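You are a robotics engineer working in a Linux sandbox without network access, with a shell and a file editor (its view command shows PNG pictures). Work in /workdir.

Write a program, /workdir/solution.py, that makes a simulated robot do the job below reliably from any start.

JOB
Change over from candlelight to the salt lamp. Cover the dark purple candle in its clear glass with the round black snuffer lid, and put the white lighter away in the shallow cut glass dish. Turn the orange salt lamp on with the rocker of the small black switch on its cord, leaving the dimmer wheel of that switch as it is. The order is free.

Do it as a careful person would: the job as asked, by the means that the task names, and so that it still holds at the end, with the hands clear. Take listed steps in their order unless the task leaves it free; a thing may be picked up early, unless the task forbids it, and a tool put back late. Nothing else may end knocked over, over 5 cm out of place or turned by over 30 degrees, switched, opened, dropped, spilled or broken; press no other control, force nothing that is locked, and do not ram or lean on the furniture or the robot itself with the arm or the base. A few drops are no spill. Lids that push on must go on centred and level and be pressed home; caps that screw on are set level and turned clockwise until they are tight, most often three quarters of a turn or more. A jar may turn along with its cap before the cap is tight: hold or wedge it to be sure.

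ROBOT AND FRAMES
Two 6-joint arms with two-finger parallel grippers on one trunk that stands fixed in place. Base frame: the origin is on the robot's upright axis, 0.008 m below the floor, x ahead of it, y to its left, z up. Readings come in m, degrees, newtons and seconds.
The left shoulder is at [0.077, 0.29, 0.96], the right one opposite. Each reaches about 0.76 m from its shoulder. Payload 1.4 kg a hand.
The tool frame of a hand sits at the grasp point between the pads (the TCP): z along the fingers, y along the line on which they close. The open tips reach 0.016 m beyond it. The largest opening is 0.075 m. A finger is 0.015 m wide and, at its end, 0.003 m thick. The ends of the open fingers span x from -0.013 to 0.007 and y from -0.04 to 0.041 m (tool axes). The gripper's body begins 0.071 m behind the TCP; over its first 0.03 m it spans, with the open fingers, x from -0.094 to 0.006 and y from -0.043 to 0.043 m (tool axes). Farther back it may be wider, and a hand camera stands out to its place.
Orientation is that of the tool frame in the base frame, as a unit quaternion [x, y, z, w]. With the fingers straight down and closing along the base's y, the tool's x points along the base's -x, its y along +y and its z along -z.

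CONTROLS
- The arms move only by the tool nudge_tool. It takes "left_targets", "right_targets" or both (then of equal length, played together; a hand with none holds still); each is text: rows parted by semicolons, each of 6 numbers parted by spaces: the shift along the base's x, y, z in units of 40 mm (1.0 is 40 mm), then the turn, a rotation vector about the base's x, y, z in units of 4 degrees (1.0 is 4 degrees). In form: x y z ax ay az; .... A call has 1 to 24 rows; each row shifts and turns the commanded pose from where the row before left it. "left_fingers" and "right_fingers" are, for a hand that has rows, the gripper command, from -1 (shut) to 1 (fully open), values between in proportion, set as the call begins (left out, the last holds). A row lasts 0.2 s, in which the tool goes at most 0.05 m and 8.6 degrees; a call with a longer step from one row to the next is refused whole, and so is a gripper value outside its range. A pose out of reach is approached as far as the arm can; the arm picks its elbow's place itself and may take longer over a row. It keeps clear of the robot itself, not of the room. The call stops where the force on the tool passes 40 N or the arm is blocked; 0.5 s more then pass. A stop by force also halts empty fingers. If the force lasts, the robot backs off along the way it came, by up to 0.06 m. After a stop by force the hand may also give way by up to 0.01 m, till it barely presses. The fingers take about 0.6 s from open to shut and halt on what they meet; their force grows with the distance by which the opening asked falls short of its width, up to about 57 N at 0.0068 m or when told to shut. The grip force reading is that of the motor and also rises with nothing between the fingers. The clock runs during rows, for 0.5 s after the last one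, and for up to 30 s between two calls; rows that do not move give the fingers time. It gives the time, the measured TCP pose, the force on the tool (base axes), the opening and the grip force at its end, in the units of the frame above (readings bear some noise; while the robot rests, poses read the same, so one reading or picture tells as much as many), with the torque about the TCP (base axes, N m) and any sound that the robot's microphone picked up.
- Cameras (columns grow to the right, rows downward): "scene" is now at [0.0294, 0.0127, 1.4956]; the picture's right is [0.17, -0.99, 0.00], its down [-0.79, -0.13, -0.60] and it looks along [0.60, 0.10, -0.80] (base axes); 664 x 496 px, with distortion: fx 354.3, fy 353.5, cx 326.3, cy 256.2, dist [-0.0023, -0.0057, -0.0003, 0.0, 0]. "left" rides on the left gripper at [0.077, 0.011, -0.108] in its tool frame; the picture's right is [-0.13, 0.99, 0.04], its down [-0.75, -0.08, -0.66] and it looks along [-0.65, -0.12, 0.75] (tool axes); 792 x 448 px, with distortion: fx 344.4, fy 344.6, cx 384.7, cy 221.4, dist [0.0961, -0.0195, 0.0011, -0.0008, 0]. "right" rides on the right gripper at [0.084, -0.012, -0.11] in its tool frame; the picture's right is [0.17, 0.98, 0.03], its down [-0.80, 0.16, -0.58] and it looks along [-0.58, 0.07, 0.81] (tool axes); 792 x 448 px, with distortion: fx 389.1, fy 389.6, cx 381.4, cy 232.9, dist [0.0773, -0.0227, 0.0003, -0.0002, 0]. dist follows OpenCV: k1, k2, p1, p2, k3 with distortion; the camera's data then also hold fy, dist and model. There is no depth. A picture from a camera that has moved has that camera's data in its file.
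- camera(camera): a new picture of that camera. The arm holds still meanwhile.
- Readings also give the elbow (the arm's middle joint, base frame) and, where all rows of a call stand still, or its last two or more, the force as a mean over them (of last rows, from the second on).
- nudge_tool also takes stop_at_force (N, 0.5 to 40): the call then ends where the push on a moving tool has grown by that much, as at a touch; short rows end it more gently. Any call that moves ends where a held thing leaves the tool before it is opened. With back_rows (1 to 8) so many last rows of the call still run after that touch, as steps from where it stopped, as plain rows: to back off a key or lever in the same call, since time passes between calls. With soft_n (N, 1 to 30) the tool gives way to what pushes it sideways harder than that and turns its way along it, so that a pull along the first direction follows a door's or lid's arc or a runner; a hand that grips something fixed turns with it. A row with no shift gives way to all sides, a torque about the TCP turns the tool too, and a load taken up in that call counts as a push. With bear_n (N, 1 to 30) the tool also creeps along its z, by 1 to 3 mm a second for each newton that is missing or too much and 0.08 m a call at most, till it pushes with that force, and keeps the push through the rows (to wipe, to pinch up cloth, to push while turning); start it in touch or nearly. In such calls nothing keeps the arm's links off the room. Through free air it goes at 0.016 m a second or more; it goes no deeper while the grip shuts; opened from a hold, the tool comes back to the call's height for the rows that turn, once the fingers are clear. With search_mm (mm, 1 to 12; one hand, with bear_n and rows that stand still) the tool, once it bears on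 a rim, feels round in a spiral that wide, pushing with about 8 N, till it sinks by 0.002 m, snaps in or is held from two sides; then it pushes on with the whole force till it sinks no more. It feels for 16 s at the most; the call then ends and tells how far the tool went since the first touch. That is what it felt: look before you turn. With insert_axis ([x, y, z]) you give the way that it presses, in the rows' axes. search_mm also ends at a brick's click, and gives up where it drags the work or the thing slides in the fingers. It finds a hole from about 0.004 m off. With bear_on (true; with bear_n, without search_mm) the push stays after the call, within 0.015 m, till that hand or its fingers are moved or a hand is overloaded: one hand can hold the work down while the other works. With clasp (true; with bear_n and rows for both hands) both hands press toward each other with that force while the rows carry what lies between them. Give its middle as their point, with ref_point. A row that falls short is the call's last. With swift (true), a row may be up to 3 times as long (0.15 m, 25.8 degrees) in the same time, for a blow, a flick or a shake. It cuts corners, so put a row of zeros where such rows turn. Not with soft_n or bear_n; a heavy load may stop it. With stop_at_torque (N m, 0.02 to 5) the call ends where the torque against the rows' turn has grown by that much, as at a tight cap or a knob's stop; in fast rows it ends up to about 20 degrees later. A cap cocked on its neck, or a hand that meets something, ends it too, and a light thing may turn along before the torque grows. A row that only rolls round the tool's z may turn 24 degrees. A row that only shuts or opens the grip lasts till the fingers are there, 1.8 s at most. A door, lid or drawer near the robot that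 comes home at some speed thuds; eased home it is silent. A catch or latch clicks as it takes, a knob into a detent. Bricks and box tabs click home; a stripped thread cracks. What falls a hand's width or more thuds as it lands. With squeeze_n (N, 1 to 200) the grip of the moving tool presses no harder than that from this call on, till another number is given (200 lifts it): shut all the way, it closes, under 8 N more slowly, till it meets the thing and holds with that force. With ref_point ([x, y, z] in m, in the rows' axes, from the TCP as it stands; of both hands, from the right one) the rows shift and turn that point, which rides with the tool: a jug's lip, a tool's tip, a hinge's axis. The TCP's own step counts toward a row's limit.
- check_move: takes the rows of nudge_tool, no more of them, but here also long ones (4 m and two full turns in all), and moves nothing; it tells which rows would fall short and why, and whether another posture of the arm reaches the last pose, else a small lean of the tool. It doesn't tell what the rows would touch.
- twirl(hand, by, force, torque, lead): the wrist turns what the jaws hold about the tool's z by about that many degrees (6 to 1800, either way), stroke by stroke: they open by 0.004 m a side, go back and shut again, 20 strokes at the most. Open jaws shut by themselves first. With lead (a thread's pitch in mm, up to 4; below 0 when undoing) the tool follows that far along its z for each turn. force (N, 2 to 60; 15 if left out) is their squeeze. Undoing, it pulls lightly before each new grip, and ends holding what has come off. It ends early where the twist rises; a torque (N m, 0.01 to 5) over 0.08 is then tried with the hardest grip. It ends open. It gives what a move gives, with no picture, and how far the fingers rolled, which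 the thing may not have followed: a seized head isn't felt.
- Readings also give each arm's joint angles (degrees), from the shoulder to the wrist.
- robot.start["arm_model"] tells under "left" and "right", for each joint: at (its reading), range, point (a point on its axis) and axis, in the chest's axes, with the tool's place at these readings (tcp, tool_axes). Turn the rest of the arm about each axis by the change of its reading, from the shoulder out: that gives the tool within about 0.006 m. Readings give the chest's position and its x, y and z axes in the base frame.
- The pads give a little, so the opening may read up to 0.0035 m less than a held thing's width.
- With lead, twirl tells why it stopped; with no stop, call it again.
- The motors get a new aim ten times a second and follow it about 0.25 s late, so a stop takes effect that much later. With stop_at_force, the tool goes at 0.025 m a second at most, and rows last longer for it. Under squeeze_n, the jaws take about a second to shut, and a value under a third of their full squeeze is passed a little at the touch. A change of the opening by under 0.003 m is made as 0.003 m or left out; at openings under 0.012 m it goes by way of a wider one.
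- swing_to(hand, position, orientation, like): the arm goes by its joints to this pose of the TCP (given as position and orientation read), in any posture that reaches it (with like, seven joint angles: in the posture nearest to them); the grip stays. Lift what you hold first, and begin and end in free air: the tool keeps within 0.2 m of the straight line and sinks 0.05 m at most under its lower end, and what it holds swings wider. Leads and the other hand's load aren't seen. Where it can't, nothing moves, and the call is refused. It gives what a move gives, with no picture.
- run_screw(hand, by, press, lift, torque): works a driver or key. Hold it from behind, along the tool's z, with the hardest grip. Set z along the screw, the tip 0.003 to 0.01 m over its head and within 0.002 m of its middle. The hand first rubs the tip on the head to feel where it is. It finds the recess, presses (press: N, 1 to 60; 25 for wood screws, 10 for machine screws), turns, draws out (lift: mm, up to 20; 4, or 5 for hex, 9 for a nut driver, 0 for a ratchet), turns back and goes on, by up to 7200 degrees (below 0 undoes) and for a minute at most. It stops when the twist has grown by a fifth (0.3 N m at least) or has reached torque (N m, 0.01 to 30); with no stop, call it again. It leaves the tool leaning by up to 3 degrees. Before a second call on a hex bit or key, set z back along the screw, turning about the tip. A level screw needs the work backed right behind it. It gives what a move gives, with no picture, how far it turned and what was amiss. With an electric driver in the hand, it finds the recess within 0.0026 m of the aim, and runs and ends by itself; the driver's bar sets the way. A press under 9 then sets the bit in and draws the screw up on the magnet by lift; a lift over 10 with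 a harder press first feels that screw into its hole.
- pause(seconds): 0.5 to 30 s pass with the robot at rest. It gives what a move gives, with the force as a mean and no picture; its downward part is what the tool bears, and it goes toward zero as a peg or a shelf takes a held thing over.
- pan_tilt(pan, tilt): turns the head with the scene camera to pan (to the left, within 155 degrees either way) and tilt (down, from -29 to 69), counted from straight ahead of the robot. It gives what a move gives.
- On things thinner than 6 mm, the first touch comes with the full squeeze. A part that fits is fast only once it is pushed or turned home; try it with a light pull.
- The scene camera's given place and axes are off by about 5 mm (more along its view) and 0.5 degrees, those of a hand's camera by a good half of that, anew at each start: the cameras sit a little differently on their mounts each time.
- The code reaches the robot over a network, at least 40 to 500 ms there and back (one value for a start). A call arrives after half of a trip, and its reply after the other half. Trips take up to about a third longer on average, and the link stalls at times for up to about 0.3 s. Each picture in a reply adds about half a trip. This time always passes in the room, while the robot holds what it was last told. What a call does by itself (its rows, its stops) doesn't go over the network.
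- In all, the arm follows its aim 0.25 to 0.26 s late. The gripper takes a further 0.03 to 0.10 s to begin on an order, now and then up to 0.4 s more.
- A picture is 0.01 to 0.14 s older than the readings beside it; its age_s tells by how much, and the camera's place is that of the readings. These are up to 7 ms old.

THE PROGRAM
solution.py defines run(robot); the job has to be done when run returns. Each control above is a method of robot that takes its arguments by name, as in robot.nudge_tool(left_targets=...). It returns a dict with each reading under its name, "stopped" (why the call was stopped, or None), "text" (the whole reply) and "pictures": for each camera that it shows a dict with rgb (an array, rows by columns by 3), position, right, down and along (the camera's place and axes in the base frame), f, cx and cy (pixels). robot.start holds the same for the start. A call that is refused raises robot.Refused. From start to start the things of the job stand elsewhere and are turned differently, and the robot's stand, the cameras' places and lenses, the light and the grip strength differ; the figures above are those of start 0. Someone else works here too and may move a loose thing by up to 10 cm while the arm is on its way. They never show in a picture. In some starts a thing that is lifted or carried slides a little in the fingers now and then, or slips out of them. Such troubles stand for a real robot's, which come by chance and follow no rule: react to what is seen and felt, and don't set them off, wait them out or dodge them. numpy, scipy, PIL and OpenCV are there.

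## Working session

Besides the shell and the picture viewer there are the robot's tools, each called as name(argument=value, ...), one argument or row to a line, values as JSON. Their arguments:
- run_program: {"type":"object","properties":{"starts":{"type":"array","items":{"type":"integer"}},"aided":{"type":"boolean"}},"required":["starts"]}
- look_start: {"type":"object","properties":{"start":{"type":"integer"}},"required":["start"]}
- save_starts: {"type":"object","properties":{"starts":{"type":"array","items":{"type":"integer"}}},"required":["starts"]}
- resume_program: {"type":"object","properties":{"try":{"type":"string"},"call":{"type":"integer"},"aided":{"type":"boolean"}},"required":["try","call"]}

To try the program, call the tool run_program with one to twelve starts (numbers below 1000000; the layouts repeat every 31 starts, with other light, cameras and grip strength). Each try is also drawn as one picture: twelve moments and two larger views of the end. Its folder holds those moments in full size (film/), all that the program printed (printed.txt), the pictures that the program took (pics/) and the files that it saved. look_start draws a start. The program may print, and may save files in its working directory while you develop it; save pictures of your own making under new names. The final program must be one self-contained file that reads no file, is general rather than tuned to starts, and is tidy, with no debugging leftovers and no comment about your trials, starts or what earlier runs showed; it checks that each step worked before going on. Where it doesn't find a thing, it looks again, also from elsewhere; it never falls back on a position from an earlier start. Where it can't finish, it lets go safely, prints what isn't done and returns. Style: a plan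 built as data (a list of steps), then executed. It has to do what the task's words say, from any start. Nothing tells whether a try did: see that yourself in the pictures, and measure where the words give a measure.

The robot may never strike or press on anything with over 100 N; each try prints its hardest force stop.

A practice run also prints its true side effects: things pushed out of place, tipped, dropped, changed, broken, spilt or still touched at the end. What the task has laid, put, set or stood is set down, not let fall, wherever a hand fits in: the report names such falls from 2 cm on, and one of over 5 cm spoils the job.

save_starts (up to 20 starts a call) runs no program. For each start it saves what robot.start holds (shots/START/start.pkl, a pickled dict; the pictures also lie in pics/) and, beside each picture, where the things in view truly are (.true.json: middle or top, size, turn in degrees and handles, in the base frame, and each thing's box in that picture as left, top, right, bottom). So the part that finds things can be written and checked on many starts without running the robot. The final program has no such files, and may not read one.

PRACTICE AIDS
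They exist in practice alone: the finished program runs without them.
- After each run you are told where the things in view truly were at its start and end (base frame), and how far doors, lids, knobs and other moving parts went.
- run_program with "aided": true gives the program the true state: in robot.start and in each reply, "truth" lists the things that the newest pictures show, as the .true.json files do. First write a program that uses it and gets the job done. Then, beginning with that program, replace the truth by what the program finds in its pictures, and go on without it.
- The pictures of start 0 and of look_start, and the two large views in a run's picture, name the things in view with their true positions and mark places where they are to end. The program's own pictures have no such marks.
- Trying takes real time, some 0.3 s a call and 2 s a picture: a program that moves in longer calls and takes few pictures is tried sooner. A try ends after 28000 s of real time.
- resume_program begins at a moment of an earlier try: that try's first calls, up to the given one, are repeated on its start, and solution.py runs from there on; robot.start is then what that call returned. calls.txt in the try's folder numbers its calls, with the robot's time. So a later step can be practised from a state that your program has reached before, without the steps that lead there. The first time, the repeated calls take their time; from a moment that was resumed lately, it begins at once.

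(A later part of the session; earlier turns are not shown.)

```bash
cd /workdir && ls && wc -l src/* && cat build.sh && cat dev/ed.py && cat src/e_motion.py
```

```text
__pycache__
bak1
bak2
bak3
bak4
build.sh
dev
mont.py
o1
o2
pics
runs
shots
solution.py
src
start0
summ.py
t1.py
tmp.png
tmp_a.png
v
  142 src/a_core.py
  313 src/b_views.py
  250 src/c_things.py
  192 src/d_space.py
  230 src/e_motion.py
  289 src/f_eyes.py
  283 src/g_plans.py
  250 src/h_job.py
 1949 total
#!/bin/bash
# usage: build.sh [dev files...]
cd /workdir; cat src/*.py "$@" > solution.py; python3 -m py_compile solution.py && wc -l solution.py
def sub(f,a,b,n=1):
    f=f if '/' in f else __import__('glob').glob('/workdir/src/'+f+'_*.py')[0]
    s=open(f).read(); assert s.count(a)>=1,(f,a); open(f,'w').write(s.replace(a,b) if n==0 else s.replace(a,b,n))
def span(f,a,b,new):
    f=f if '/' in f else __import__('glob').glob('/workdir/src/'+f+'_*.py')[0]
    s=open(f).read(); i=s.index(a); j=s.index(b,i) if b else len(s); open(f,'w').write(s[:i]+new+s[j:])
# ---------------------------------------------------------------------------
# Moving an arm. Poses and joint angles are the true ones, not those that are read.
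# ---------------------------------------------------------------------------

BACKLASH = np.array([0.07, 0, 0, 0, 0, 0])
HELD_WIDTH = {"lid": 2 * KNOB_RADIUS, "lighter": LIGHTER_SIZE[1], "candle": 2 * GLASS_RADIUS}


class Setback(Exception):
    """A step could not be carried through this time."""


def guarded(action, *arguments):
    """The action's result, or None after a setback."""
    try:
        return action(*arguments)
    except Setback as setback:
        print(f"Setback: {setback}")
        return None


class Hold(NamedTuple):
    """What a hand holds, with the tool's pose in that thing's frame."""
    name: str
    position: np.ndarray
    axes: np.ndarray


class Link:
    """Calls the robot and keeps its newest readings."""

    def __init__(self, robot):
        self.robot, self.state, self.calls = robot, dict(robot.start), 0

    def call(self, name, **arguments):
        try:
            reply = getattr(self.robot, name)(**arguments)
        except self.robot.Refused as refusal:
            raise Setback(f"{name} was refused: {refusal}") from refusal
        self.state.update(reply)
        self.calls += 1
        return reply


class Arm:
    def __init__(self, link, side, calibration):
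        self.link, self.side, self.calibration = link, side, calibration
        self.camera = HandCamera(link.state, side)
        self.aim, self.lead = self.read_pose(), np.zeros(6)
        self.slack, self.grip, self.hold, self.blocked = 0.0, FULL_OPENING, None, []
        self.goal = self.pose()

    def read(self, name):
        return np.array(self.link.state[f"{self.side}_{name}"])

    def read_pose(self):
        return self.read("position"), Rotation.from_quat(self.read("orientation")).as_matrix()

    def read_joints(self):
        j, sign = self.read("joint angles"), 1 if self.side == "right" else -1
        return np.array([sign * j[0], j[1], j[3], j[4], sign * (90 - j[5]), sign * j[6]])

    def truly(self, q):
        return true_joints(self.side, q, self.calibration.fix[self.side]) + self.slack

    def as_read(self, q):
        """The readings at which the joints truly stand at q."""
        read = q
        for _ in range(10):
            read = read + 0.7 * (q - self.truly(read))
        return read

    def joints(self):
        return self.truly(self.read_joints())

    def pose(self):
        p, R = self.read_pose()
        model_p, model_R = forward(self.side, np.array([self.read_joints(), self.joints()]))
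        return p + model_p[1] - model_p[0], model_R[1] @ model_R[0].T @ R

    def solve(self, p, R):
        return inverse(self.side, p, R)

    def limits(self):
        offsets = self.calibration.fix[self.side][OFFSETS]
        low = JOINT_LOW + offsets
        low[2] = max(JOINT_LOW[2], self.truly(STRETCHED)[2])
        return low, JOINT_HIGH + offsets

    def margin(self, q):
        """Degrees left to the nearest end of a joint's range."""
        low, high = self.limits()
        return np.minimum(q - low, high - q).min(-1)

    def load(self):
        """The corners of the held thing in tool axes."""
        if not self.hold:
            return np.zeros((0, 3))
        return (Thing(self.hold.name).corners() - self.hold.position) @ self.hold.axes

    def carried(self):
        """The held thing where it is now."""
        p, R = self.pose()
        frame = R @ self.hold.axes.T
        foot = p - frame @ self.hold.position
        return Thing(self.hold.name, [*foot[:2], bearing(frame[:, 0])], foot[2], frame[2, 0])

    def has_lost_hold(self):
        return bool(self.hold) and abs(self.read("opening") / HELD_WIDTH[self.hold.name] - 1) > 0.6

    def hand(self):
        return np.r_[hand_spheres(self.read("opening")), np.pad(self.load(), ((0, 0), (0, 1)))]

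    def follow(self, path, pace=0.04, rest=0, lead=0):
        """Goes along a closely spaced joint path, `pace` metres to a row, then rests some rows.

        The motors' aim runs ahead of the path by the arm's lead, which grows by `lead` on the way."""
        leads = self.lead + np.linspace(0, 1, len(path) + 1)[1:, None] * lead
        p, R = forward(self.side, self.as_read(path + leads))
        p, R = np.r_[[self.aim[0]], p], np.r_[[self.aim[1]], R]
        effort = np.maximum(norm(np.diff(p, axis=0)) / pace,
                            norm(rotvec(R[1:] @ np.swapaxes(R[:-1], 1, 2))) / (150 * pace))
        clock = np.r_[0, np.cumsum(effort + 1e-9)]
        times = np.linspace(0, clock[-1], int(clock[-1]) + 2)
        p = np.transpose([np.interp(times, clock, axis) for axis in p.T])
        R = Slerp(clock, Rotation.from_matrix(R))(times)
        rows = np.c_[np.diff(p, axis=0) / 0.04, (R[1:] * R[:-1].inv()).as_rotvec(degrees=True) / 4]
        self.aim, self.goal = (p[-1], R[-1].as_matrix()), forward(self.side, path[-1])
        self.lead = leads[-1]
        return self.play(np.r_[rows, np.zeros((rest, 6))])

    def play(self, rows, **options):
        for part in portions(rows, 24):
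            yaw = self.read_joints()[0]
            text = "; ".join(" ".join(f"{v:.4f}" for v in row) for row in part)
            reply = self.link.call("nudge_tool", **options, **{
                f"{self.side}_targets": text, f"{self.side}_fingers": 2 * self.grip / FULL_OPENING - 1})
            self.slack = np.clip(self.slack + yaw - self.read_joints()[0], -BACKLASH, BACKLASH)
            if reply["stopped"]:
                self.aim, self.goal, self.lead = self.read_pose(), self.pose(), np.zeros(6)
                raise Setback(f"the {self.side} arm was stopped: {reply['stopped']}")
        return reply

    def way_to(self, point, axes, count):
        """Evenly spaced poses from the goal to a new one."""
        p, R = self.goal
        share = np.linspace(0, 1, count + 1)[1:, None]
        swing = np.zeros(3) if axes is None else rotvec(axes @ R.T)
        return p + share * (point - p), spin(share * swing) @ R

    def line(self, point, axes=None, pace=0.012, lead=0):
        self.follow(self.solve(*self.way_to(point, axes, 8)), pace, lead=lead)

    def creep(self, point, axes=None):
        """Goes straight to a pose in short legs, leading each joint on by what it lags."""
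        count = int(norm(point - self.goal[0]) / 0.011) + 1
        for leg, stop in enumerate(zip(*self.way_to(point, axes, count))):
            lead = self.lead + 0.55 * (leg > 0) * (self.solve(*self.goal) - self.solve(*self.pose()))
            self.line(*stop, 0.006, np.clip(lead, -1.5, 1.5) - self.lead)

    def rise(self, height):
        self.line(self.goal[0] + height * UP, lead=-self.lead)

    def bear(self, force):
        """Adds a push straight down at the fingertips, by winding up the soft joints."""
        p, R = forward(self.side, self.solve(*self.goal) + 0.01 * np.eye(7, 6, -1))
        height = (p + R @ [0.003, 0, TIP])[:, 2]
        torques = force * (height[0] - height[1:]) / np.radians(0.01)
        return self.follow(np.tile(self.solve(*self.goal), (12, 1)), 0.012, 2,
                           torques * (MOTOR_GIVE + LINK_GIVE))

    def fingers(self, opening, **options):
        self.grip = opening
        self.play(np.zeros((1, 6)), **options)
        return self.read("opening")

    def route(self, room, target):
        """The joint path to a posture that best weighs its length against close passes."""
        ends = np.array([self.joints(), target])
        lifts = [[0, -up, fold, up - fold, 0, 0] for up, fold in
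                 ((5, 0), (10, 0), (18, 0), (30, 0), (15, 15), (25, 20), (45, 35))]
        folded = np.c_[ends[:, :1], np.tile(FOLDED[1:5], (2, 1)), ends[:, 5:]]
        vias = np.r_[(ends[:, None] + lifts).reshape(-1, 6), folded]
        nodes = np.r_[ends, np.clip(vias, *self.limits())]
        a, b = np.triu_indices(len(nodes), 1)
        legs = np.linspace(nodes[a], nodes[b], 25, axis=1)
        gaps = room.clearance(self, legs, self.hand())
        length = np.maximum(norm(np.diff(forward(self.side, legs)[0], axis=1)).sum(1),
                            abs(nodes[a] - nodes[b]).max(1) / 300)
        costs = np.zeros((len(nodes),) * 2)
        costs[a, b] = 0.03 + length * (1 + (np.maximum(0.04 - gaps, 0) / 0.02) ** 4).mean(1)
        costs[a, b] *= gaps.min(1) >= min(0.008, *gaps[0, [0, -1]] - 0.002)
        before, stops = dijkstra(costs, False, 1, True)[1], [0]
        if before[0] < 0:
            raise Setback(f"there is no free way for the {self.side} arm")
        while stops[-1] != 1:
            stops.append(before[stops[-1]])
        return np.concatenate([np.linspace(nodes[i], nodes[j], 40) for i, j in zip(stops, stops[1:])])

    def travel(self, room, target, pace=0.04):
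        """Goes to a posture; straight, if no room is known yet.

        In free air, a stop only means that the joints were slow to follow."""
        for tries_left in reversed(range(8)):
            path = self.route(room, target) if room else np.linspace(self.joints(), target, 40)
            try:
                return self.follow(path[1:], pace, 1, -self.lead)
            except Setback:
                hemmed_in = room and room.clearance(self, self.joints(), self.hand()) < 0.02
                if hemmed_in or self.has_lost_hold() or not tries_left:
                    raise

    def aside(self, work):
        """The folded posture that hides nothing from the head when it looks toward a bearing."""
        outward = 1 if self.side == "left" else -1
        return np.r_[outward * np.clip(50 + 1.3 * outward * work, 30, 128), FOLDED[1:]]

    def fold(self, room):
        target = self.truly(self.aside(bearing(room.centre)))
        if abs(target - self.joints()).max() > 6:
            self.travel(room, target)

    def look(self):
        picture = self.link.call("camera", camera=self.side)["pictures"][self.side]
        view = View(self.side, picture, self.read_joints(), self.slack)
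        view.free = self.camera.unmasked(self.read("opening"), self.load())
        self.calibration.place(view)
        return view
```

```bash
cd /workdir && cat src/a_core.py src/d_space.py
```

```text
from copy import copy
from itertools import combinations
from typing import Callable, NamedTuple

import cv2
import numpy as np
from scipy import ndimage
from scipy.sparse.csgraph import dijkstra
from scipy.spatial.transform import Rotation, Slerp

# ---------------------------------------------------------------------------
# Arm geometry. Joints: base yaw, shoulder, elbow, wrist pitch, wrist yaw, roll.
# ---------------------------------------------------------------------------

SIDES = ("left", "right")
ARM_BASE = {"left": np.array([0.06, 0.3, 0.9602]), "right": np.array([0.06, -0.3, 0.9602])}
UPPER_ARM, FOREARM, FOREARM_BEND = 0.264, np.hypot(0.245, 0.06), np.arctan2(0.06, 0.245)
JOINT_LOW = np.array([-140, -80, 23, -86, -80, -115])
JOINT_HIGH = np.array([140, 115, 165, 86, 80, 115])
FOLDED, STRETCHED = np.array([0.0, -10, 103, 78, 0, 0]), np.array([0.0, 80, 23, 30, 0, 0])
# Degrees by which each joint's motor, and the link behind it, give way to a newton metre.
MOTOR_GIVE = np.degrees(1 / np.array([80, 80, 80, 10, 10, 10]))
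LINK_GIVE = np.array([0, 0.045, 0.045, 0.2, 0.2, 0.2])
FULL_OPENING, TIP = 0.075, 0.016
UP = np.array([0.0, 0.0, 1.0])
FINGERS_DOWN = np.diag([-1.0, 1, -1])

# The parts of a camera's corrections ("fix"): those of its arm, and those of its mount.
OFFSETS, BASE_SHIFT, BASE_TURN = slice(0, 6), slice(6, 9), slice(9, 12)
MOUNT_SHIFT, MOUNT_TURN = slice(12, 15), slice(15, 18)


def turn(axis, degrees):
    """Rotation matrices about base axis 0, 1 or 2."""
    angle = np.radians(np.asarray(degrees, float))
    i, j = (axis + 1) % 3, (axis + 2) % 3
    R = np.zeros(angle.shape + (3, 3))
    R[..., axis, axis] = 1
    R[..., i, i] = R[..., j, j] = np.cos(angle)
    R[..., j, i], R[..., i, j] = np.sin(angle), -np.sin(angle)
    return R


def heading(degrees):
    return turn(2, degrees)[..., 0]


def bearing(v):
    return np.degrees(np.arctan2(v[..., 1], v[..., 0]))


def wrap(degrees, period=360):
    return (degrees + period / 2) % period - period / 2


def norm(v):
    return np.linalg.norm(v, axis=-1)


def unit(v):
    return v / (norm(v)[..., None] + 1e-12)


def rotate(R, v):
    return (R @ np.asarray(v, float)[..., None])[..., 0]


def rotvec(R):
    return Rotation.from_matrix(R).as_rotvec(degrees=True)


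def spin(vector):
    matrices = Rotation.from_rotvec(np.reshape(vector, (-1, 3)), degrees=True).as_matrix()
    return matrices.reshape(np.shape(vector) + (3,))


def mesh(*axes):
    return [a.ravel() for a in np.meshgrid(*axes, indexing="ij")]


def portions(items, size):
    return [items[first:first + size] for first in range(0, len(items), size)]


def links(side, q):
    """Elbow, wrist, wrist yaw joint, TCP and tool axes at joint angles q."""
    R = turn(2, q[..., 0])
    shoulder = ARM_BASE[side] + R @ [0.02, 0, 0]
    R = R @ turn(1, q[..., 1])
    elbow = shoulder + R @ [0, 0, UPPER_ARM]
    R = R @ turn(1, q[..., 2] - 90)
    wrist = elbow + R @ [0.245, 0, 0.06]
    R = R @ turn(1, q[..., 3])
    knuckle = wrist + R @ [0.074, 0, 0.04]
    centre = wrist + R @ [0.074, 0, 0]
    R = R @ turn(2, q[..., 4]) @ turn(1, 90) @ turn(2, q[..., 5])
    return elbow, wrist, knuckle, centre + R @ [0.044, 0, 0.1663], R


def forward(side, q):
    return links(side, q)[3:]


def inverse(side, p, R):
    """Joint angles for tool poses; a pose out of reach gets a straight elbow."""
    centre = p - R @ [0.044, 0, 0.1663] - ARM_BASE[side]
    yaw = bearing(centre)
    local = turn(2, -yaw) @ R
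    x, z = local[..., 0], local[..., 2]
    pitch = np.arctan2(-z[..., 2], z[..., 0])
    out = norm(centre[..., :2]) - 0.02 - 0.074 * np.cos(pitch)
    up = centre[..., 2] + 0.074 * np.sin(pitch)
    cosine = (out ** 2 + up ** 2 - UPPER_ARM ** 2 - FOREARM ** 2) / (2 * UPPER_ARM * FOREARM)
    bend = np.arccos(np.clip(cosine, -1, 1))
    rise = np.arctan2(up, out) + np.arctan2(FOREARM * np.sin(bend),
                                            UPPER_ARM + FOREARM * np.cos(bend))
    elbow = bend + FOREARM_BEND
    under = np.stack([-np.sin(pitch), 0 * pitch, -np.cos(pitch)], -1)
    roll = np.arctan2((np.cross(under, x) * z).sum(-1), (under * x).sum(-1))
    return np.degrees(np.stack([np.radians(yaw), np.pi / 2 - rise, elbow, pitch + rise - elbow,
                                np.arcsin(np.clip(z[..., 1], -1, 1)), roll], -1))


def sag(q):
    """How far the links bend under their weight, as joint angles."""
    slopes = np.radians(np.cumsum(q[..., 1:4], -1) - [90, 104, 90])
    torques = np.cumsum((np.cos(slopes) * [8.1, 4.7, 1.4])[..., ::-1], -1)[..., ::-1]
    return torques @ np.eye(3, 6, 1) * LINK_GIVE


def true_joints(side, q, fix):
    """The joint angles at which an arm stands when it reads q.

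    The readings also err as if the arm's base stood askew; that fades as the elbow comes straight."""
    p, R = forward(side, q)
    tilt = spin(0.01 * fix[..., BASE_TURN])
    moved = ARM_BASE[side] + rotate(tilt, p - ARM_BASE[side]) + 0.01 * fix[..., BASE_SHIFT]
    change = 100 * wrap(inverse(side, moved, tilt @ R) - inverse(side, p, R))
    change /= np.maximum(abs(change).max(-1, keepdims=True) / 8.7, 1)
    return q + fix[..., OFFSETS] + sag(q) + change


# ---------------------------------------------------------------------------
# Free space: what stands on the table, and the room that an arm takes up.
# ---------------------------------------------------------------------------

# Upright solids of each thing: (shift along x, half length, half width, rounding, height).
SOLIDS = {
    "lamp": [(0, 0, 0, LAMP_RADIUS + 0.008, LAMP_HEIGHT + 0.005)],
    "candle": [(0, 0, 0, GLASS_RADIUS, GLASS_HEIGHT)],
    "lid": [(0, 0, 0, LID_RADIUS, 0.008), (0, 0, 0, KNOB_RADIUS, LID_HEIGHT)],
    "dish": [(0, DISH_HALF, DISH_HALF, 0, DISH_HEIGHT)],
    "lighter": [(0, *LIGHTER_SIZE[:2] / 2, 0, LIGHTER_SIZE[2])],
    "switch": [(0, *SWITCH_SIZE[:2] / 2, 0, DIAL_TOP)],
    "trunk": [(0, 0.17, 0.44, 0, 0.95)],
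}
FIXED, TALL = ("lamp", "switch"), ("lamp", "candle")
TALLEST, AMPLE = 0.22, 0.085


class Thing:
    """A thing where it was last seen: the middle of its foot, and its yaw."""

    def __init__(self, name, pose=(0, 0, 0), z=0.0, slope=0.0):
        self.name, self.foot, self.yaw, self.slope = name, np.r_[pose[:2], z], pose[2], slope

    @property
    def pose(self):
        return np.r_[self.foot[:2], self.yaw]

    def point(self, local):
        return self.foot + np.asarray(local) @ turn(2, -self.yaw)

    def corners(self, margin=0.0):
        around = heading(np.arange(16) * 22.5 + 11.25)
        return self.point(np.concatenate([
            np.sign(around) * [length, width, 0] + around * (rounding + margin) + [x, 0, z]
            for x, length, width, rounding, height in SOLIDS[self.name] for z in (0, height)]))

    def distance(self, points):
        local = (points - self.foot) @ turn(2, self.yaw)
        gaps = []
        for x, length, width, rounding, height in SOLIDS[self.name]:
            aside = box_distance(local[..., :2] - [x, 0], length, width, rounding)
            above = local[..., 2] - height
            gaps.append(np.where(np.minimum(aside, above) > 0, np.hypot(aside, above),
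                                 np.maximum(aside, above)))
        return np.min(gaps, 0)


def hand_spheres(opening):
    """The gripper as rows (x, y, z, radius) in tool axes: fingers, carriage, motor, camera."""
    sections = [(0.016, 0.001, 0.003), (0.009, -0.0125, 0.005), (-0.008, -0.024, 0.009),
                (-0.027, -0.038, 0.017), (-0.048, -0.058, 0.026)]
    rows = [[x, sign * (opening / 2 + y), z, 0] for z, back, thick in sections for sign in (1, -1)
            for x, y in ((0.006, thick), (back / 2, thick), (back, 0.7 * thick))]
    rows += [[x, y, -0.074, 0.003] for x in np.linspace(-0.091, 0.003, 5)
             for y in np.linspace(-0.04, 0.04, 5)]
    rows += [[x, y, -0.095, 0.012] for x in (-0.082, -0.044, -0.006) for y in (-0.031, 0.031)]
    rows += [[-0.044, 0, z, 0.036] for z in (-0.115, -0.14, -0.166)]
    rows += [[x, 0, -0.125, 0.01] for x in (0.015, 0.038, 0.06)]
    rows += [[x, y, z, 0.011] for x, z in ((0.084, -0.116), (0.087, -0.13)) for y in (-0.012, 0.012)]
    return np.array(rows)


def arm_spheres(side, q, hand):
    """Centres and radii of spheres that cover the arm and the given hand."""
    elbow, wrist, knuckle, p, R = links(side, q)
    limb = [knuckle] + [wrist + (elbow - wrist) * share for share in (0, 0.2, 0.4, 0.6, 0.8, 1)]
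    limb += [elbow + (ARM_BASE[side] - elbow) * share for share in (0.25, 0.5, 0.75)]
    centres = np.concatenate([p[..., None, :] + hand[:, :3] @ np.swapaxes(R, -1, -2),
                              np.stack(limb, -2)], -2)
    return centres, np.r_[hand[:, 3], [0.042] * len(limb)]


def bare_pixels(view, centre):
    """Where a view shows the cloth, or something as bright and smooth behind the table."""
    points = Grid(centre, 0.15, 0.005).at(centre[2])
    at = view.project(points[view.sees(points)])
    if len(at) < 200:
        return None
    red, orange, grain = (channel(view, name) for name in ("red", "orange", "grain"))
    level = np.median(sample(red, at))
    at = at[sample(red, at) >= level]
    bare = ((red > level - 0.55) & (orange < np.median(sample(orange, at)) + 0.3)
            & (grain < np.median(sample(grain, at)) + 0.6))
    _, labels, stats, _ = cv2.connectedComponentsWithStats(bare.astype(np.uint8), connectivity=4)
    return bare & (stats[labels, cv2.CC_STAT_AREA] > 150)


def beyond_front_edge(xy, cloth):
    """How far places lie beyond the straight edge where the cloth ends toward the robot."""
    best = (-np.inf,)
    for normal in heading(bearing(-xy.mean(0)) + np.arange(-75, 76))[:, :2]:
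        out = (xy @ normal - (xy @ normal).min()) / 0.005
        drop = np.convolve(np.bincount(out.astype(int), cloth), [-1] * 5 + [1] * 5, "valid")
        if drop.max() > best[0]:
            best = drop.max(), (out - drop.argmax() - 5) * 0.005
    return best[1]


def carve(views, masks, feet):
    """Raises a column on each foot for as long as it hides the cloth in nearly all views."""
    heights, doubt = np.zeros((2, len(feet)))
    for height in np.arange(0.012, TALLEST, 0.008):
        live = np.flatnonzero(doubt < 4)
        clear, covered, known = sum(sample(mask, view.project(feet[live] + height * UP))
                                    for view, mask in zip(views, masks)).T
        clear += known * (height < 0.03)
        taken = clear < 0.2 * covered - (0.3 if height > 0.1 else 0.1)
        doubt[live] = np.where(taken, np.maximum(doubt[live] - 0.5, 0), doubt[live] + 1)
        heights[live[taken & (doubt[live] < 2)]] = height + 0.004
    return heights


class Room:
    """The things of the job, and a height map of all else, carved out of the views.

    Without views, all is taken to be as tall as the tallest thing."""

    def __init__(self, things, table, views=()):
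        self.things, self.table = things, table
        self.centre = np.mean([thing.foot for thing in things.values()], 0)
        self.grid = Grid(self.centre, 0.5, 0.005)
        self.heights, self.inland = np.zeros((2,) + self.grid.xy.shape[:2], np.float32)
        if views:
            self.chart(views)
        else:
            self.heights[:] = TALLEST - 0.01
        self.heights[~self.known_zone()] = 1
        free = np.arange(0, 0.4, self.grid.cell) >= self.heights[..., None]
        self.field = ndimage.distance_transform_edt(free).astype(np.float32) * self.grid.cell

    def chart(self, views):
        views, masks = zip(*[(v, self.evidence(v, bare)) for v in views
                             if (bare := bare_pixels(v, self.centre)) is not None])
        feet = self.grid.at(self.table)
        near = np.min([norm(feet - thing.foot) for thing in self.things.values()], 0) < 0.28
        votes = sum(sample(m, v.project(feet[near])) for v, m in zip(views, masks))
        self.inland[near] = -beyond_front_edge(feet[near, :2], votes @ [1, -1, 1] / (votes.sum(1) + 1))
        # Next to the switch there is only its cord, which lies flat.
        cells = (self.inland > 0.012) & np.all([thing.distance(feet) > (0.05 if name == "switch" else 0.002)
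                                                for name, thing in self.things.items()], 0)
        self.heights[cells] = carve(views, masks, feet[cells])
        self.heights = np.minimum(self.heights, ndimage.rank_filter(self.heights, -3, 3))

    def evidence(self, view, bare):
        """Three layers: where the view shows cloth, unknown things, and the job's flat things."""
        mask = np.dstack([bare, ~bare, 0 * bare]).astype(np.float32)
        for name in reversed(SOLIDS):
            if name in self.things:
                cv2.fillConvexPoly(mask, view.outline(self.things[name].corners(0.006)),
                                   (0, 0, float(name not in TALL)))
        return mask * view.free[..., None]

    def known_zone(self):
        """The span between the arms and the things; there may be walls beyond it."""
        around = heading(np.arange(0, 360, 15))
        points = [base + 0.4 * around for base in ARM_BASE.values()]
        points += [thing.corners(0.055 if name in FIXED else 0.15) for name, thing in self.things.items()]
        hull = cv2.convexHull(self.grid.index(np.concatenate(points)).astype(np.int32))
        return cv2.fillConvexPoly(np.zeros(self.heights.shape, np.uint8), hull, 1) > 0

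    def from_edge(self, points):
        return sample(self.inland, self.grid.index(points))

    def is_raised(self, thing):
        return thing.foot[2] > self.table + 0.003

    def distance(self, points, ignore=()):
        """How far points are from everything that stands on the table, up to AMPLE."""
        index = np.moveaxis(self.grid.index(points)[..., ::-1], -1, 0)
        level = (points[..., 2] - self.table) / self.grid.cell
        gap = ndimage.map_coordinates(self.field, [*index, level], order=1, mode="nearest")
        for thing in [*self.things.values(), Thing("trunk")]:
            if thing.name not in ignore:
                corners = thing.corners()
                near = ((points > corners.min(0) - AMPLE) & (points < corners.max(0) + AMPLE)).all(-1)
                gap[near] = np.minimum(gap[near], thing.distance(points[near]))
        return np.minimum(gap, AMPLE)

    def clearance(self, arm, q, hand, ignore=()):
        """The least gap round hand and forearm at each posture.

        Fingers that are at work on things to be ignored may also touch the table."""
        centres, radii = arm_spheres(arm.side, q.reshape(-1, 6), hand)
        centres, radii = centres[:, :-5], radii[:-5]
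        over_table = centres[..., 2] - self.table
        if ignore:
            over_table[:, np.flatnonzero(hand[:, 2] > -0.03)] = AMPLE
        gap = np.minimum(self.distance(centres, ignore), over_table + 0.003) - radii
        return gap.min(1).reshape(q.shape[:-1])
```

```bash
cd /workdir && cat src/g_plans.py
```

```text
# ---------------------------------------------------------------------------
# Choosing how to take, set down, push and press.
# ---------------------------------------------------------------------------

PAD = np.array([-0.002, 0, 0.009])
HOVER, LEAST_GAP, NEVER = 0.05, 0.006, 1e4
TILTS = np.r_[np.arange(-30, 20, 7), np.arange(24, 43, 4), np.arange(43, 54, 2.5)]
TIP_HEIGHT = {"lid": 0.008, "lighter": 0.0, "candle": 0.045}
RELEASE, RELAY = 0.012, 10


class Move(NamedTuple):
    """A tool pose for one arm, with the cost of all that goes with it."""
    cost: float
    arm: Arm
    position: np.ndarray
    axes: np.ndarray
    opening: float = 0.0
    end: tuple = None


class Grips(NamedTuple):
    """Many tool poses in a thing's own frame."""
    cost: np.ndarray
    position: np.ndarray
    axes: np.ndarray
    opening: np.ndarray
    askew: np.ndarray
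    bank: np.ndarray

    def only(self, chosen):
        return Grips(*(field[chosen] for field in self))

    def placed(self, poses, z):
        """The tool poses, were the thing at each of these poses."""
        frames = turn(2, poses[:, 2])[:, None]
        feet = np.c_[poses[:, :2], np.full(len(poses), z)]
        return feet[:, None] + rotate(frames, self.position), frames @ self.axes


def tool_axes(toward, tilt, bank=0, roll=0):
    """The fingers lean from straight down toward a bearing; unbanked, they close level."""
    return turn(2, toward) @ turn(0, bank) @ turn(1, -tilt) @ FINGERS_DOWN @ turn(2, roll)


def lowest_tip(R, opening=0.0):
    """The lowest place on the fingertips, counted from the TCP."""
    tips = hand_spheres(opening)[:12, :3] @ np.swapaxes(R, -1, -2)
    share = np.exp(-tips[..., 2:] / 0.0005)
    return (tips * share).sum(-2) / share.sum(-2)


def strain(arm, room, p, R, opening, ignore):
    """How awkward it is to come down on each pose; NEVER where it cannot be done."""
    q = arm.solve(p, R)
    margin = np.minimum(arm.margin(q), arm.margin(arm.solve(p + HOVER * UP, R)) + 6)
    gap = np.zeros(margin.shape)
    for width in np.unique(opening):
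        reached = np.argwhere((margin > 0) & (opening == width))
        for part in portions(reached, 3000):
            gap[tuple(part.T)] = room.clearance(arm, q[tuple(part.T)], hand_spheres(width), ignore)
    cost = (np.maximum(15 - margin, 0) / 10) ** 2 + (np.maximum(0.03 - gap, 0) / 0.012) ** 2
    cost += sum(20 * np.exp(-(norm(q - posture) / 15) ** 2) for posture in arm.blocked)
    return np.where(gap > LEAST_GAP, cost + (q[..., 4] / 60) ** 2 + (q[..., 5] / 200) ** 2, NEVER)


def cheapest(moves):
    return min(moves, key=lambda move: move.cost, default=Move(NEVER, None, None, None))


def plan_setting(arm, room, hold):
    """The best way to set a thing on its site."""
    name, site = hold.name, room.things[SITES[hold.name]]
    if name == "lid":
        yaw, pitch, bank = mesh(np.arange(0, 360, 6), [0, -5, 5], [0])
        feet = site.foot + np.outer(GLASS_HEIGHT + 0.0003 * abs(pitch), UP)
        cost, ignore = 0.8 * abs(pitch), (name,)
    else:
        yaw, end, slant, bank = mesh(site.yaw + np.arange(0, 360, 9), [1, -1], [LEAN, 0], [0, -10, 10])
        feet = site.foot + LEAN_HEIGHT * UP + LEAN_OFFSET * end[:, None] * heading(yaw)
        cost = abs(wrap(yaw - site.yaw - 45, 90)) / 20 + (LEAN - slant) / 10 + abs(bank) / 6
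        pitch, ignore = -end * slant, (name, site.name)
    frames = turn(2, yaw) @ turn(1, pitch) @ turn(0, bank)
    p, R, opening = feet + frames @ hold.position, frames @ hold.axes, HELD_WIDTH[name] + RELEASE
    cost = cost + strain(arm, room, p, R, opening, ignore)
    return Move(cost.min(), arm, p[cost.argmin()], R[cost.argmin()], opening)


def pinches(name, tilt, along, toward, askew=0, bank=0):
    """Tool poses in a thing's frame for a grip that far along it."""
    R = tool_axes(toward + askew, tilt, bank)
    p = np.multiply.outer(along, [1, 0, 0]) - R @ PAD
    p[..., 2] = TIP_HEIGHT[name] - lowest_tip(R, HELD_WIDTH[name])[..., 2]
    return p, R


def grips_for(arm, room, name):
    """All grips on a thing, dearer if they cannot also set it on its site.

    Fingers that come askew turn the lighter straight as they close."""
    reaches = [0] if name == "lid" else [0, -0.011, -0.022, -0.033, 0.011, 0.022]
    tilts, reaches = mesh(TILTS, reaches)
    settings = np.array([plan_setting(arm, room, Hold(name, *pinches(name, tilt, reach, 0))).cost
                         for tilt, reach in zip(tilts, reaches)])
    if name == "lid":
        hold, toward, askew, bank = mesh(np.arange(len(tilts)), np.arange(0, 360, 6), [0], [0])
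    else:
        hold, toward, askew, bank = mesh(np.arange(len(tilts)), [0, 180], np.arange(-45, 46, 9), [0, -12, 12])
    tilt, along = tilts[hold], reaches[hold] * heading(toward)[:, 0]
    cost = (np.minimum(settings[hold], RELAY) + (tilt / 40) ** 2 + (along / 0.017) ** 2
            + (askew / 20) ** 2 + abs(bank) / 5)
    opening = np.minimum(HELD_WIDTH[name] + 0.02 + 0.0007 * abs(askew), FULL_OPENING)
    grips = Grips(cost, *pinches(name, tilt, along, toward, askew, bank), opening, askew, bank)
    return grips.only(along < LIGHTER_NECK)


def grip_costs(arm, room, thing, grips, poses):
    p, R = grips.placed(poses, thing.foot[2])
    ignore = (thing.name, "dish") if thing.name == "lighter" and room.is_raised(thing) else (thing.name,)
    return grips.cost + strain(arm, room, p, R, grips.opening, ignore), p, R


def plan_taking(choices, room, thing):
    moves = []
    for arm, grips in choices.items():
        (cost,), (p,), (R,) = grip_costs(arm, room, thing, grips, thing.pose[None])
        best = cost.argmin()
        moves.append(Move(cost[best], arm, p[best], R[best], grips.opening[best]))
    return cheapest(moves)


def pokes(arm, point, swings, tilts, rolls):
    """Tool axes for touching a point with shut fingers, and their tilts."""
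    swing, tilt, roll = mesh(swings, tilts, rolls)
    return tool_axes(bearing(point - ARM_BASE[arm.side]) + swing, tilt, roll=roll), tilt


def plan_press(arms, room, point):
    moves = []
    for arm in arms:
        R, tilt = pokes(arm, point, np.arange(-60, 61, 10), np.arange(0, 61, 2), np.arange(-110, 111, 10))
        p = point - lowest_tip(R)
        cost = (tilt / 30) ** 2 + strain(arm, room, p - 0.004 * UP, R, 0, ("switch",))
        fingers = p[:, None] + hand_spheres(0)[:, :3] @ np.swapaxes(R, 1, 2)
        from_dial = norm(fingers - room.things["switch"].point([DIAL_PLACE, 0, DIAL_TOP])).min(1)
        cost += (np.maximum(0.03 - from_dial, 0) / 0.008) ** 2
        moves.append(Move(cost.min(), arm, p[cost.argmin()], R[cost.argmin()]))
    return cheapest(moves)


def room_for(room, thing, poses):
    """The gap to other things and to the table's edge, were the thing at each pose."""
    rim = Thing(thing.name).corners()[:16]
    rim = np.unique(np.linspace(rim, np.roll(rim, 1, 0), 7 if thing.name == "lighter" else 2).reshape(-1, 3), axis=0)
    points = (poses * [1, 1, 0] + (room.table + 0.004) * UP)[..., None, :] + rim @ turn(2, -poses[..., 2])
    return np.minimum(room.distance(points, (thing.name,)), room.from_edge(points) - 0.004).min(-1)


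def handy_poses(choices, room, thing):
    """The free poses round a thing from which it could be taken, and what that would cost."""
    steps = np.arange(-0.18, 0.181, 0.015)
    yaws = [0] if thing.name == "lid" else np.arange(-90, 90, 18)
    poses = thing.pose + np.stack(mesh(steps, steps, yaws), 1)
    poses = poses[room_for(room, thing, poses) > 0.007]
    lying = Thing(thing.name, thing.pose, room.table)
    cost = np.full(len(poses), NEVER)
    for arm, grips in choices.items():
        plain = grips.only((grips.bank == 0) & (grips.askew % 36 == 0))
        for part in portions(np.arange(len(poses)), 200):
            cost[part] = np.minimum(cost[part], grip_costs(arm, room, lying, plain, poses[part])[0].min(1))
    return poses[cost < NEVER], cost[cost < NEVER]


def plan_parking(arm, choices, room):
    """The best way to set the held thing on the table, to be taken afresh from there."""
    thing = arm.carried()
    spots, worth = handy_poses(choices, room, thing)
    if not len(spots):
        return cheapest([])
    worth += np.maximum(0.025 - room_for(room, thing, spots), 0) / 0.004
    spot, yaw = mesh(np.argsort(worth)[:300], np.arange(0, 360, 10 if thing.name == "lid" else 180))
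    frames, opening = turn(2, spots[spot, 2] + yaw), HELD_WIDTH[thing.name] + RELEASE
    p, R = spots[spot] * [1, 1, 0] + room.table * UP + frames @ arm.hold.position, frames @ arm.hold.axes
    cost = worth[spot] + strain(arm, room, p, R, opening, (thing.name,))
    return Move(cost.min(), arm, p[cost.argmin()], R[cost.argmin()], opening)


def pushed(thing, contact, shift):
    """The poses that a thing passes when a finger pushes it at one place."""
    poses, step = [thing.pose], shift / 8
    for _ in range(8):
        lever = turn(2, poses[-1][2]) @ contact
        angle = np.cross(lever, step)[2] / (0.033 ** 2 + lever @ lever)
        poses.append(poses[-1] + step - angle * np.cross(UP, lever) + np.degrees(angle) * UP)
    return np.array(poses)


def pushes(arm, room, thing):
    """Ways to set shut fingers beside a thing and shove it, each with the pose that it ends in."""
    R, tilt = pokes(arm, thing.foot, np.arange(-60, 61, 10), np.r_[10, 22, 32, np.arange(40, 65, 3)],
                    np.arange(-110, 111, 10))
    fingers = hand_spheres(0)[:24, :3]
    fingers = np.linspace(fingers[:-6], fingers[6:], 8).reshape(-1, 3) @ np.swapaxes(R, 1, 2)
    tip = lowest_tip(R)
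    low = fingers[..., 2] < tip[:, 2:] + 0.005
    if thing.name == "lid":
        rim = ring(KNOB_RADIUS, 0, 0, 12)
    else:
        end, half, _ = LIGHTER_SIZE / 2
        rim = np.r_[flanks(-end, end, half, 0, 0, 5), end_face(-end, -1, [0], 0, 0), end_face(end, 1, [0], 0, 0)]
    outward = unit((thing.foot - ARM_BASE[arm.side]) * [1, 1, 0])
    for place in rim:
        contact, inward = np.r_[place[:2], 0], thing.yaw + bearing(-place[2:4])
        front = fingers[np.arange(len(R)), np.where(low, fingers @ heading(inward), -1).argmax(1)]
        p = thing.point(contact) - 0.004 * heading(inward) - np.c_[front[:, :2], tip[:, 2]]
        p[:, 2] += TIP_HEIGHT[thing.name] + 0.003
        first = (tilt / 50) ** 2 + strain(arm, room, p, R, 0, (thing.name,))
        best = np.argsort(first)[:min(60, (first < NEVER).sum())]
        for way, length in zip(*mesh(inward + np.arange(-30, 31, 15), [0.015, 0.03, 0.045, 0.06])):
            shift = length * heading(way)
            poses = pushed(thing, contact, shift)
            gaps = room_for(room, thing, poses)
            if (not len(best) or abs(way - inward - poses[-1, 2] + thing.yaw) > 40
                    or gaps.min() < min(0.007, gaps[0] - 0.002)):
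                continue
            # The fingers may swing about the wrist on the way, so that the hand keeps its place.
            swings = spin(np.outer([0, 0.5, 1], np.cross(outward, UP)) * 330 * (shift @ outward))
            axes = swings[:, None] @ R[best]
            ends = p[best] + tip[best] + shift - lowest_tip(axes)
            last = strain(arm, room, ends, axes, 0, (thing.name,))
            cost = np.maximum(first[best], last + 1)
            swing, k = np.unravel_index(cost.argmin(), cost.shape)
            if cost.min() < NEVER:
                yield Move(3 + 0.4 * cost.min(), arm, p[best[k]], R[best[k]], 0,
                           (ends[swing, k], axes[swing, k], poses[-1]))


def plan_push(choices, room, thing):
    """The shove that best brings a thing toward where it can be taken."""
    goals, worth = handy_poses(choices, room, thing)
    moves = []
    for arm in choices:
        for move in pushes(arm, room, thing):
            miss = goals - move.end[2]
            left = np.hypot(norm(miss[:, :2]), 0.0005 * wrap(miss[:, 2], 180) * (thing.name != "lid"))
            moves.append(move._replace(cost=move.cost + np.min(worth + 200 * left, initial=NEVER)))
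    return cheapest(moves)


def plan_carry(arms, room, shift):
    """The best way to take the candle by its glass and carry it by a shift, barely lifted."""
    candle, way = room.things["candle"], np.linspace(0 * shift, shift, 10)
    gaps = room_for(room, candle, candle.pose + way)
    if gaps.min() < min(0.008, gaps[0] - 0.002) or room.is_raised(room.things["lid"]):
        return cheapest([])
    tilt, toward = mesh(TILTS, np.arange(0, 360, 6))
    p, R = pinches("candle", tilt, 0 * tilt, toward)
    p, moves = candle.foot + p, []
    for arm in arms:
        cost = (tilt / 40) ** 2 + strain(arm, room, p + way[::3, None], R, FULL_OPENING, ("candle",)).max(0)
        moves.append(Move(cost.min(), arm, p[cost.argmin()], R[cost.argmin()], FULL_OPENING, shift))
    return cheapest(moves)


def plan_making_way(choices, room, thing):
    """The carry of the candle that best opens the way for taking or shoving a thing."""
    after, moves = copy(room), []
    after.things = dict(room.things)
    candle = after.things.pop("candle")
    shove = plan_push(choices, after, thing)
    for way, length in zip(*mesh(np.arange(0, 360, 15), np.arange(0.02, 0.17, 0.02))):
        move = plan_carry(choices, room, length * heading(way))
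        if move.cost < NEVER:
            after.things["candle"] = Thing("candle", candle.pose + move.end, room.table)
            then = plan_taking(choices, after, thing).cost
            if shove.cost < then:
                p, R = map(np.array, zip((shove.position, shove.axes), shove.end))
                then = min(then, shove.cost + 0.2 * strain(shove.arm, after, p, R, 0, (thing.name,)).max())
            if then < 0.2 * NEVER:
                moves.append(move._replace(cost=6 + 0.4 * move.cost + 20 * length + then))
    return cheapest(moves)
```

```bash
cd /workdir && cat src/h_job.py
```

```text
# ---------------------------------------------------------------------------
# The job.
# ---------------------------------------------------------------------------

AWKWARD, SKIM = 11, 0.015
SQUEEZE = {"lid": 200, "lighter": 200, "candle": 25}
# Places to press, along the switch and beyond its middle: under load the fingertips creep back.
ROCKER_SPOTS = [(-0.023, 0.002), (-0.021, 0.0035), (-0.025, 0.002), (-0.022, 0)]
ROCKER_TOP = 0.0165


def hover_over(scene, move, name):
    """Goes over a pose, with a last look at the named thing and its neighbours on the way.

    Returns the shift by which that look corrects the thing's place."""
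    if move.cost >= NEVER:
        scene.doubt(name)
        raise Setback(f"the {name} is out of reach")
    arm, known = scene.use(move.arm), scene.things[name]
    if not arm.hold and abs(arm.grip - move.opening) > 0.002:
        arm.fingers(move.opening)
    posture = arm.solve(move.position + HOVER * UP, move.axes)
    arm.travel(scene.room, last_lookout(arm, scene.room, known, scene.screens(name), posture))
    view = arm.look()
    shift = scene.sight_offset(name, view)
    if shift is None:
        scene.doubt(name)
    if moved := scene.check(view, scene.look_with_head()):
        raise Setback(f"the {moved[0]} is no longer where it was")
    arm.travel(scene.room, posture, 0.02)
    return scene.things[name].foot - known.foot if shift is None else shift


def touch_down(arm, position):
    """Lowers the tool till it rests lightly at a position, anew if it lands beside it."""
    aim = position
    for tries_left in (2, 1, 0):
        arm.creep(aim + 0.005 * UP)
        lead = arm.lead
        arm.line(aim - 0.002 * UP, pace=0.004)
        if arm.pose()[0][2] > aim[2] + 0.001:
            arm.bear(1.5)
        if arm.pose()[0][2] > aim[2] + 0.009 and not arm.hold:
            arm.blocked.append(arm.solve(*arm.goal))
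            arm.rise(HOVER)
            raise Setback("the hand has come to rest on something")
        miss = (arm.pose()[0] - position) * [1, 1, 0]
        if norm(miss) < 0.003 or not tries_left:
            return
        aim = aim - 0.7 * miss
        arm.line(aim + 0.025 * UP, lead=lead - arm.lead)


def push(scene, name, move):
    arm, (position, axes, pose) = move.arm, move.end
    shift = hover_over(scene, move, name)
    scene.doubt(name)
    arm.creep(move.position + shift)
    arm.creep(position + shift, axes)
    scene.things[name] = Thing(name, pose, scene.table)
    arm.line(arm.goal[0] + 0.005 * unit(move.position - position))
    arm.rise(HOVER)


def take(scene, name, move, lift):
    arm, thing = move.arm, scene.things[name]
    shift = hover_over(scene, move, name)
    scene.doubt(name)
    touch_down(arm, move.position + shift + (0.002 * UP if TIP_HEIGHT[name] else 0))
    arm.fingers(0, squeeze_n=SQUEEZE[name])
    p, R = arm.pose()
    yaw = thing.yaw + wrap(bearing(np.cross(R[:, 1], UP)) - thing.yaw, 180)
    pad = (p - shift + R @ PAD - thing.foot) @ turn(2, yaw)
    axes = turn(2, -yaw) @ R
    arm.hold = Hold(name, pad * [1, 0, 1] - axes @ PAD, axes)
    del scene.things[name]
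    if not arm.has_lost_hold():
        arm.rise(lift)
    if arm.has_lost_hold():
        raise Setback(f"the fingers do not hold the {name}")


def let_go(scene, arm):
    thing, arm.hold = arm.carried(), None
    scene.things[thing.name] = thing
    arm.fingers(HELD_WIDTH[thing.name] + RELEASE)
    arm.rise(HOVER)


def set_down(scene, arm):
    """Sets the held thing on the table beneath it."""
    touch_down(arm, np.r_[arm.goal[0][:2], scene.table + arm.hold.position[2]])
    let_go(scene, arm)


def park(scene, arm):
    """Sets the held thing on a free part of the table; the candle is never far above one."""
    if arm.hold.name != "candle":
        choices = {worker: grips_for(worker, scene.room, arm.hold.name) for worker in scene.workers}
        move = plan_parking(arm, choices, scene.room)
        if move.cost >= NEVER:
            raise Setback(f"there is no room to set the {arm.hold.name} down")
        arm.travel(scene.room, arm.solve(move.position + HOVER * UP, move.axes))
    set_down(scene, arm)


def deliver(scene, arm):
    """Sets the held thing on its site, or on the table if this hold does not allow that."""
    name = arm.hold.name
    move = plan_setting(arm, scene.room, arm.hold) if name in SITES else cheapest([])
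    if move.cost > RELAY + 4:
        return park(scene, arm)
    position = move.position + hover_over(scene, move, SITES[name])
    if arm.has_lost_hold():
        raise Setback(f"the {name} has slipped away")
    touch_down(arm, position)
    return let_go(scene, arm)


def fetch(scene, name, move):
    take(scene, name, move, HOVER)
    deliver(scene, move.arm)


def carry(scene, name, move):
    foot = scene.things[name].foot
    take(scene, name, move, SKIM)
    scene.homes.setdefault(name, foot)
    move.arm.creep(move.arm.goal[0] + move.end)
    set_down(scene, move.arm)


def put_away(scene, name, attempt):
    """Brings a thing to its site, or else makes it easier to take."""
    thing, room = scene.things[name], scene.room
    choices = {arm: grips_for(arm, room, name) for arm in scene.workers}
    taking = plan_taking(choices, room, thing)
    options = [(taking.cost, fetch, name, taking)]
    if taking.cost > AWKWARD and not room.is_raised(thing):
        shove, making_way = plan_push(choices, room, thing), plan_making_way(choices, room, thing)
        options += [(shove.cost + 1 + 1.5 * attempt, push, name, shove),
                    (making_way.cost + attempt, carry, "candle", making_way)]
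    _, action, handled, move = min(options, key=lambda option: option[0])
    action(scene, handled, move)


def is_put_away(scene, name):
    thing = scene.things[name]
    off_centre = norm((thing.foot - scene.things[SITES[name]].foot)[:2])
    if name == "lid":
        return scene.room.is_raised(thing) and off_centre < 0.006
    return thing.slope != 0 and off_centre < 0.021


def put_back(scene, name, attempt):
    """Returns a thing that had to make way to its place, or as near to it as there is room."""
    home, foot = scene.homes[name], scene.things[name].foot
    moves = [plan_carry(scene.workers, scene.room, spot - foot) for spot in around(home, 0.018)]
    carry(scene, name, moves[0] if moves[0].cost < AWKWARD else cheapest(moves))


def is_in_its_place(scene, name):
    if name in scene.homes and norm(scene.things[name].foot - scene.homes[name]) < 0.025:
        del scene.homes[name]
    return name not in scene.homes


def press_rocker(scene, name, attempt):
    """Bears down on the rocker's outer end, harder and harder, till it clicks over."""
    switch, (along, beyond) = scene.things[name], ROCKER_SPOTS[attempt]
    far_side = np.sign(switch.foot @ heading(switch.yaw + 90))
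    move = plan_press(scene.workers, scene.room, switch.point([along, far_side * beyond, ROCKER_TOP]))
    shift = hover_over(scene, move, name)
    arm, position = move.arm, move.position + shift
    touch_down(arm, position + 0.001 * UP)
    lead, tip = arm.lead, lowest_tip(move.axes) @ move.axes
    for force in [1.5] * 6 + [3] * 7:
        clicked = arm.bear(force).get("heard")
        p, R = arm.pose()
        drift = p + R @ tip - position - move.axes @ tip
        if clicked or norm(drift[:2]) > 0.006 or drift[2] < -0.009:
            break
    arm.line(arm.goal[0], lead=lead - arm.lead)
    arm.rise(HOVER)


def is_lit(scene, name):
    return scene.lamp_glows()


def recover(scene):
    """After a setback: notes what has left the fingers, and lifts the hand clear."""
    arm = scene.active
    if arm.has_lost_hold():
        thing, arm.hold = arm.carried(), None
        scene.things[thing.name] = Thing(thing.name, thing.pose, scene.table)
        arm.fingers(min(arm.read("opening") + RELEASE, FULL_OPENING))
    if scene.room.clearance(arm, arm.joints(), arm.hand()) < 0.02:
        arm.rise(HOVER)


class Step(NamedTuple):
    title: str
    thing: str
    act: Callable
    is_done: Callable
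    attempts: int


PLAN = [
    Step("put the lighter in the dish", "lighter", put_away, is_put_away, 9),
    Step("put the candle back in its place", "candle", put_back, is_in_its_place, 3),
    Step("turn the lamp on", "switch", press_rocker, is_lit, len(ROCKER_SPOTS)),
    Step("cover the candle", "lid", put_away, is_put_away, 7),
]


def carry_out(scene, step):
    """Works at a step till it is seen to be done; the hands end empty."""
    for attempt in range(step.attempts + 1):
        try:
            if scene.active.hold:
                deliver(scene, scene.active)
            scene.check(scene.look_with_head())
            if step.is_done(scene, step.thing):
                return True
            if attempt < step.attempts:
                step.act(scene, step.thing, attempt)
        except Setback as setback:
            print(f"Setback: {setback}")
            guarded(recover, scene)
    if scene.active.hold:
        guarded(park, scene, scene.active)
    return False


def work(scene):
    """Goes through the plan, then once more to see that all still holds; returns the steps done."""
    scene.survey()
    for _ in range(2):
        done = [step for step in PLAN if carry_out(scene, step)]
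        guarded(scene.stand_back)
    return done


def run(robot):
    done = guarded(work, Scene(robot)) or []
    for step in PLAN:
        if step not in done:
            print(f"Not done: {step.title}")
```

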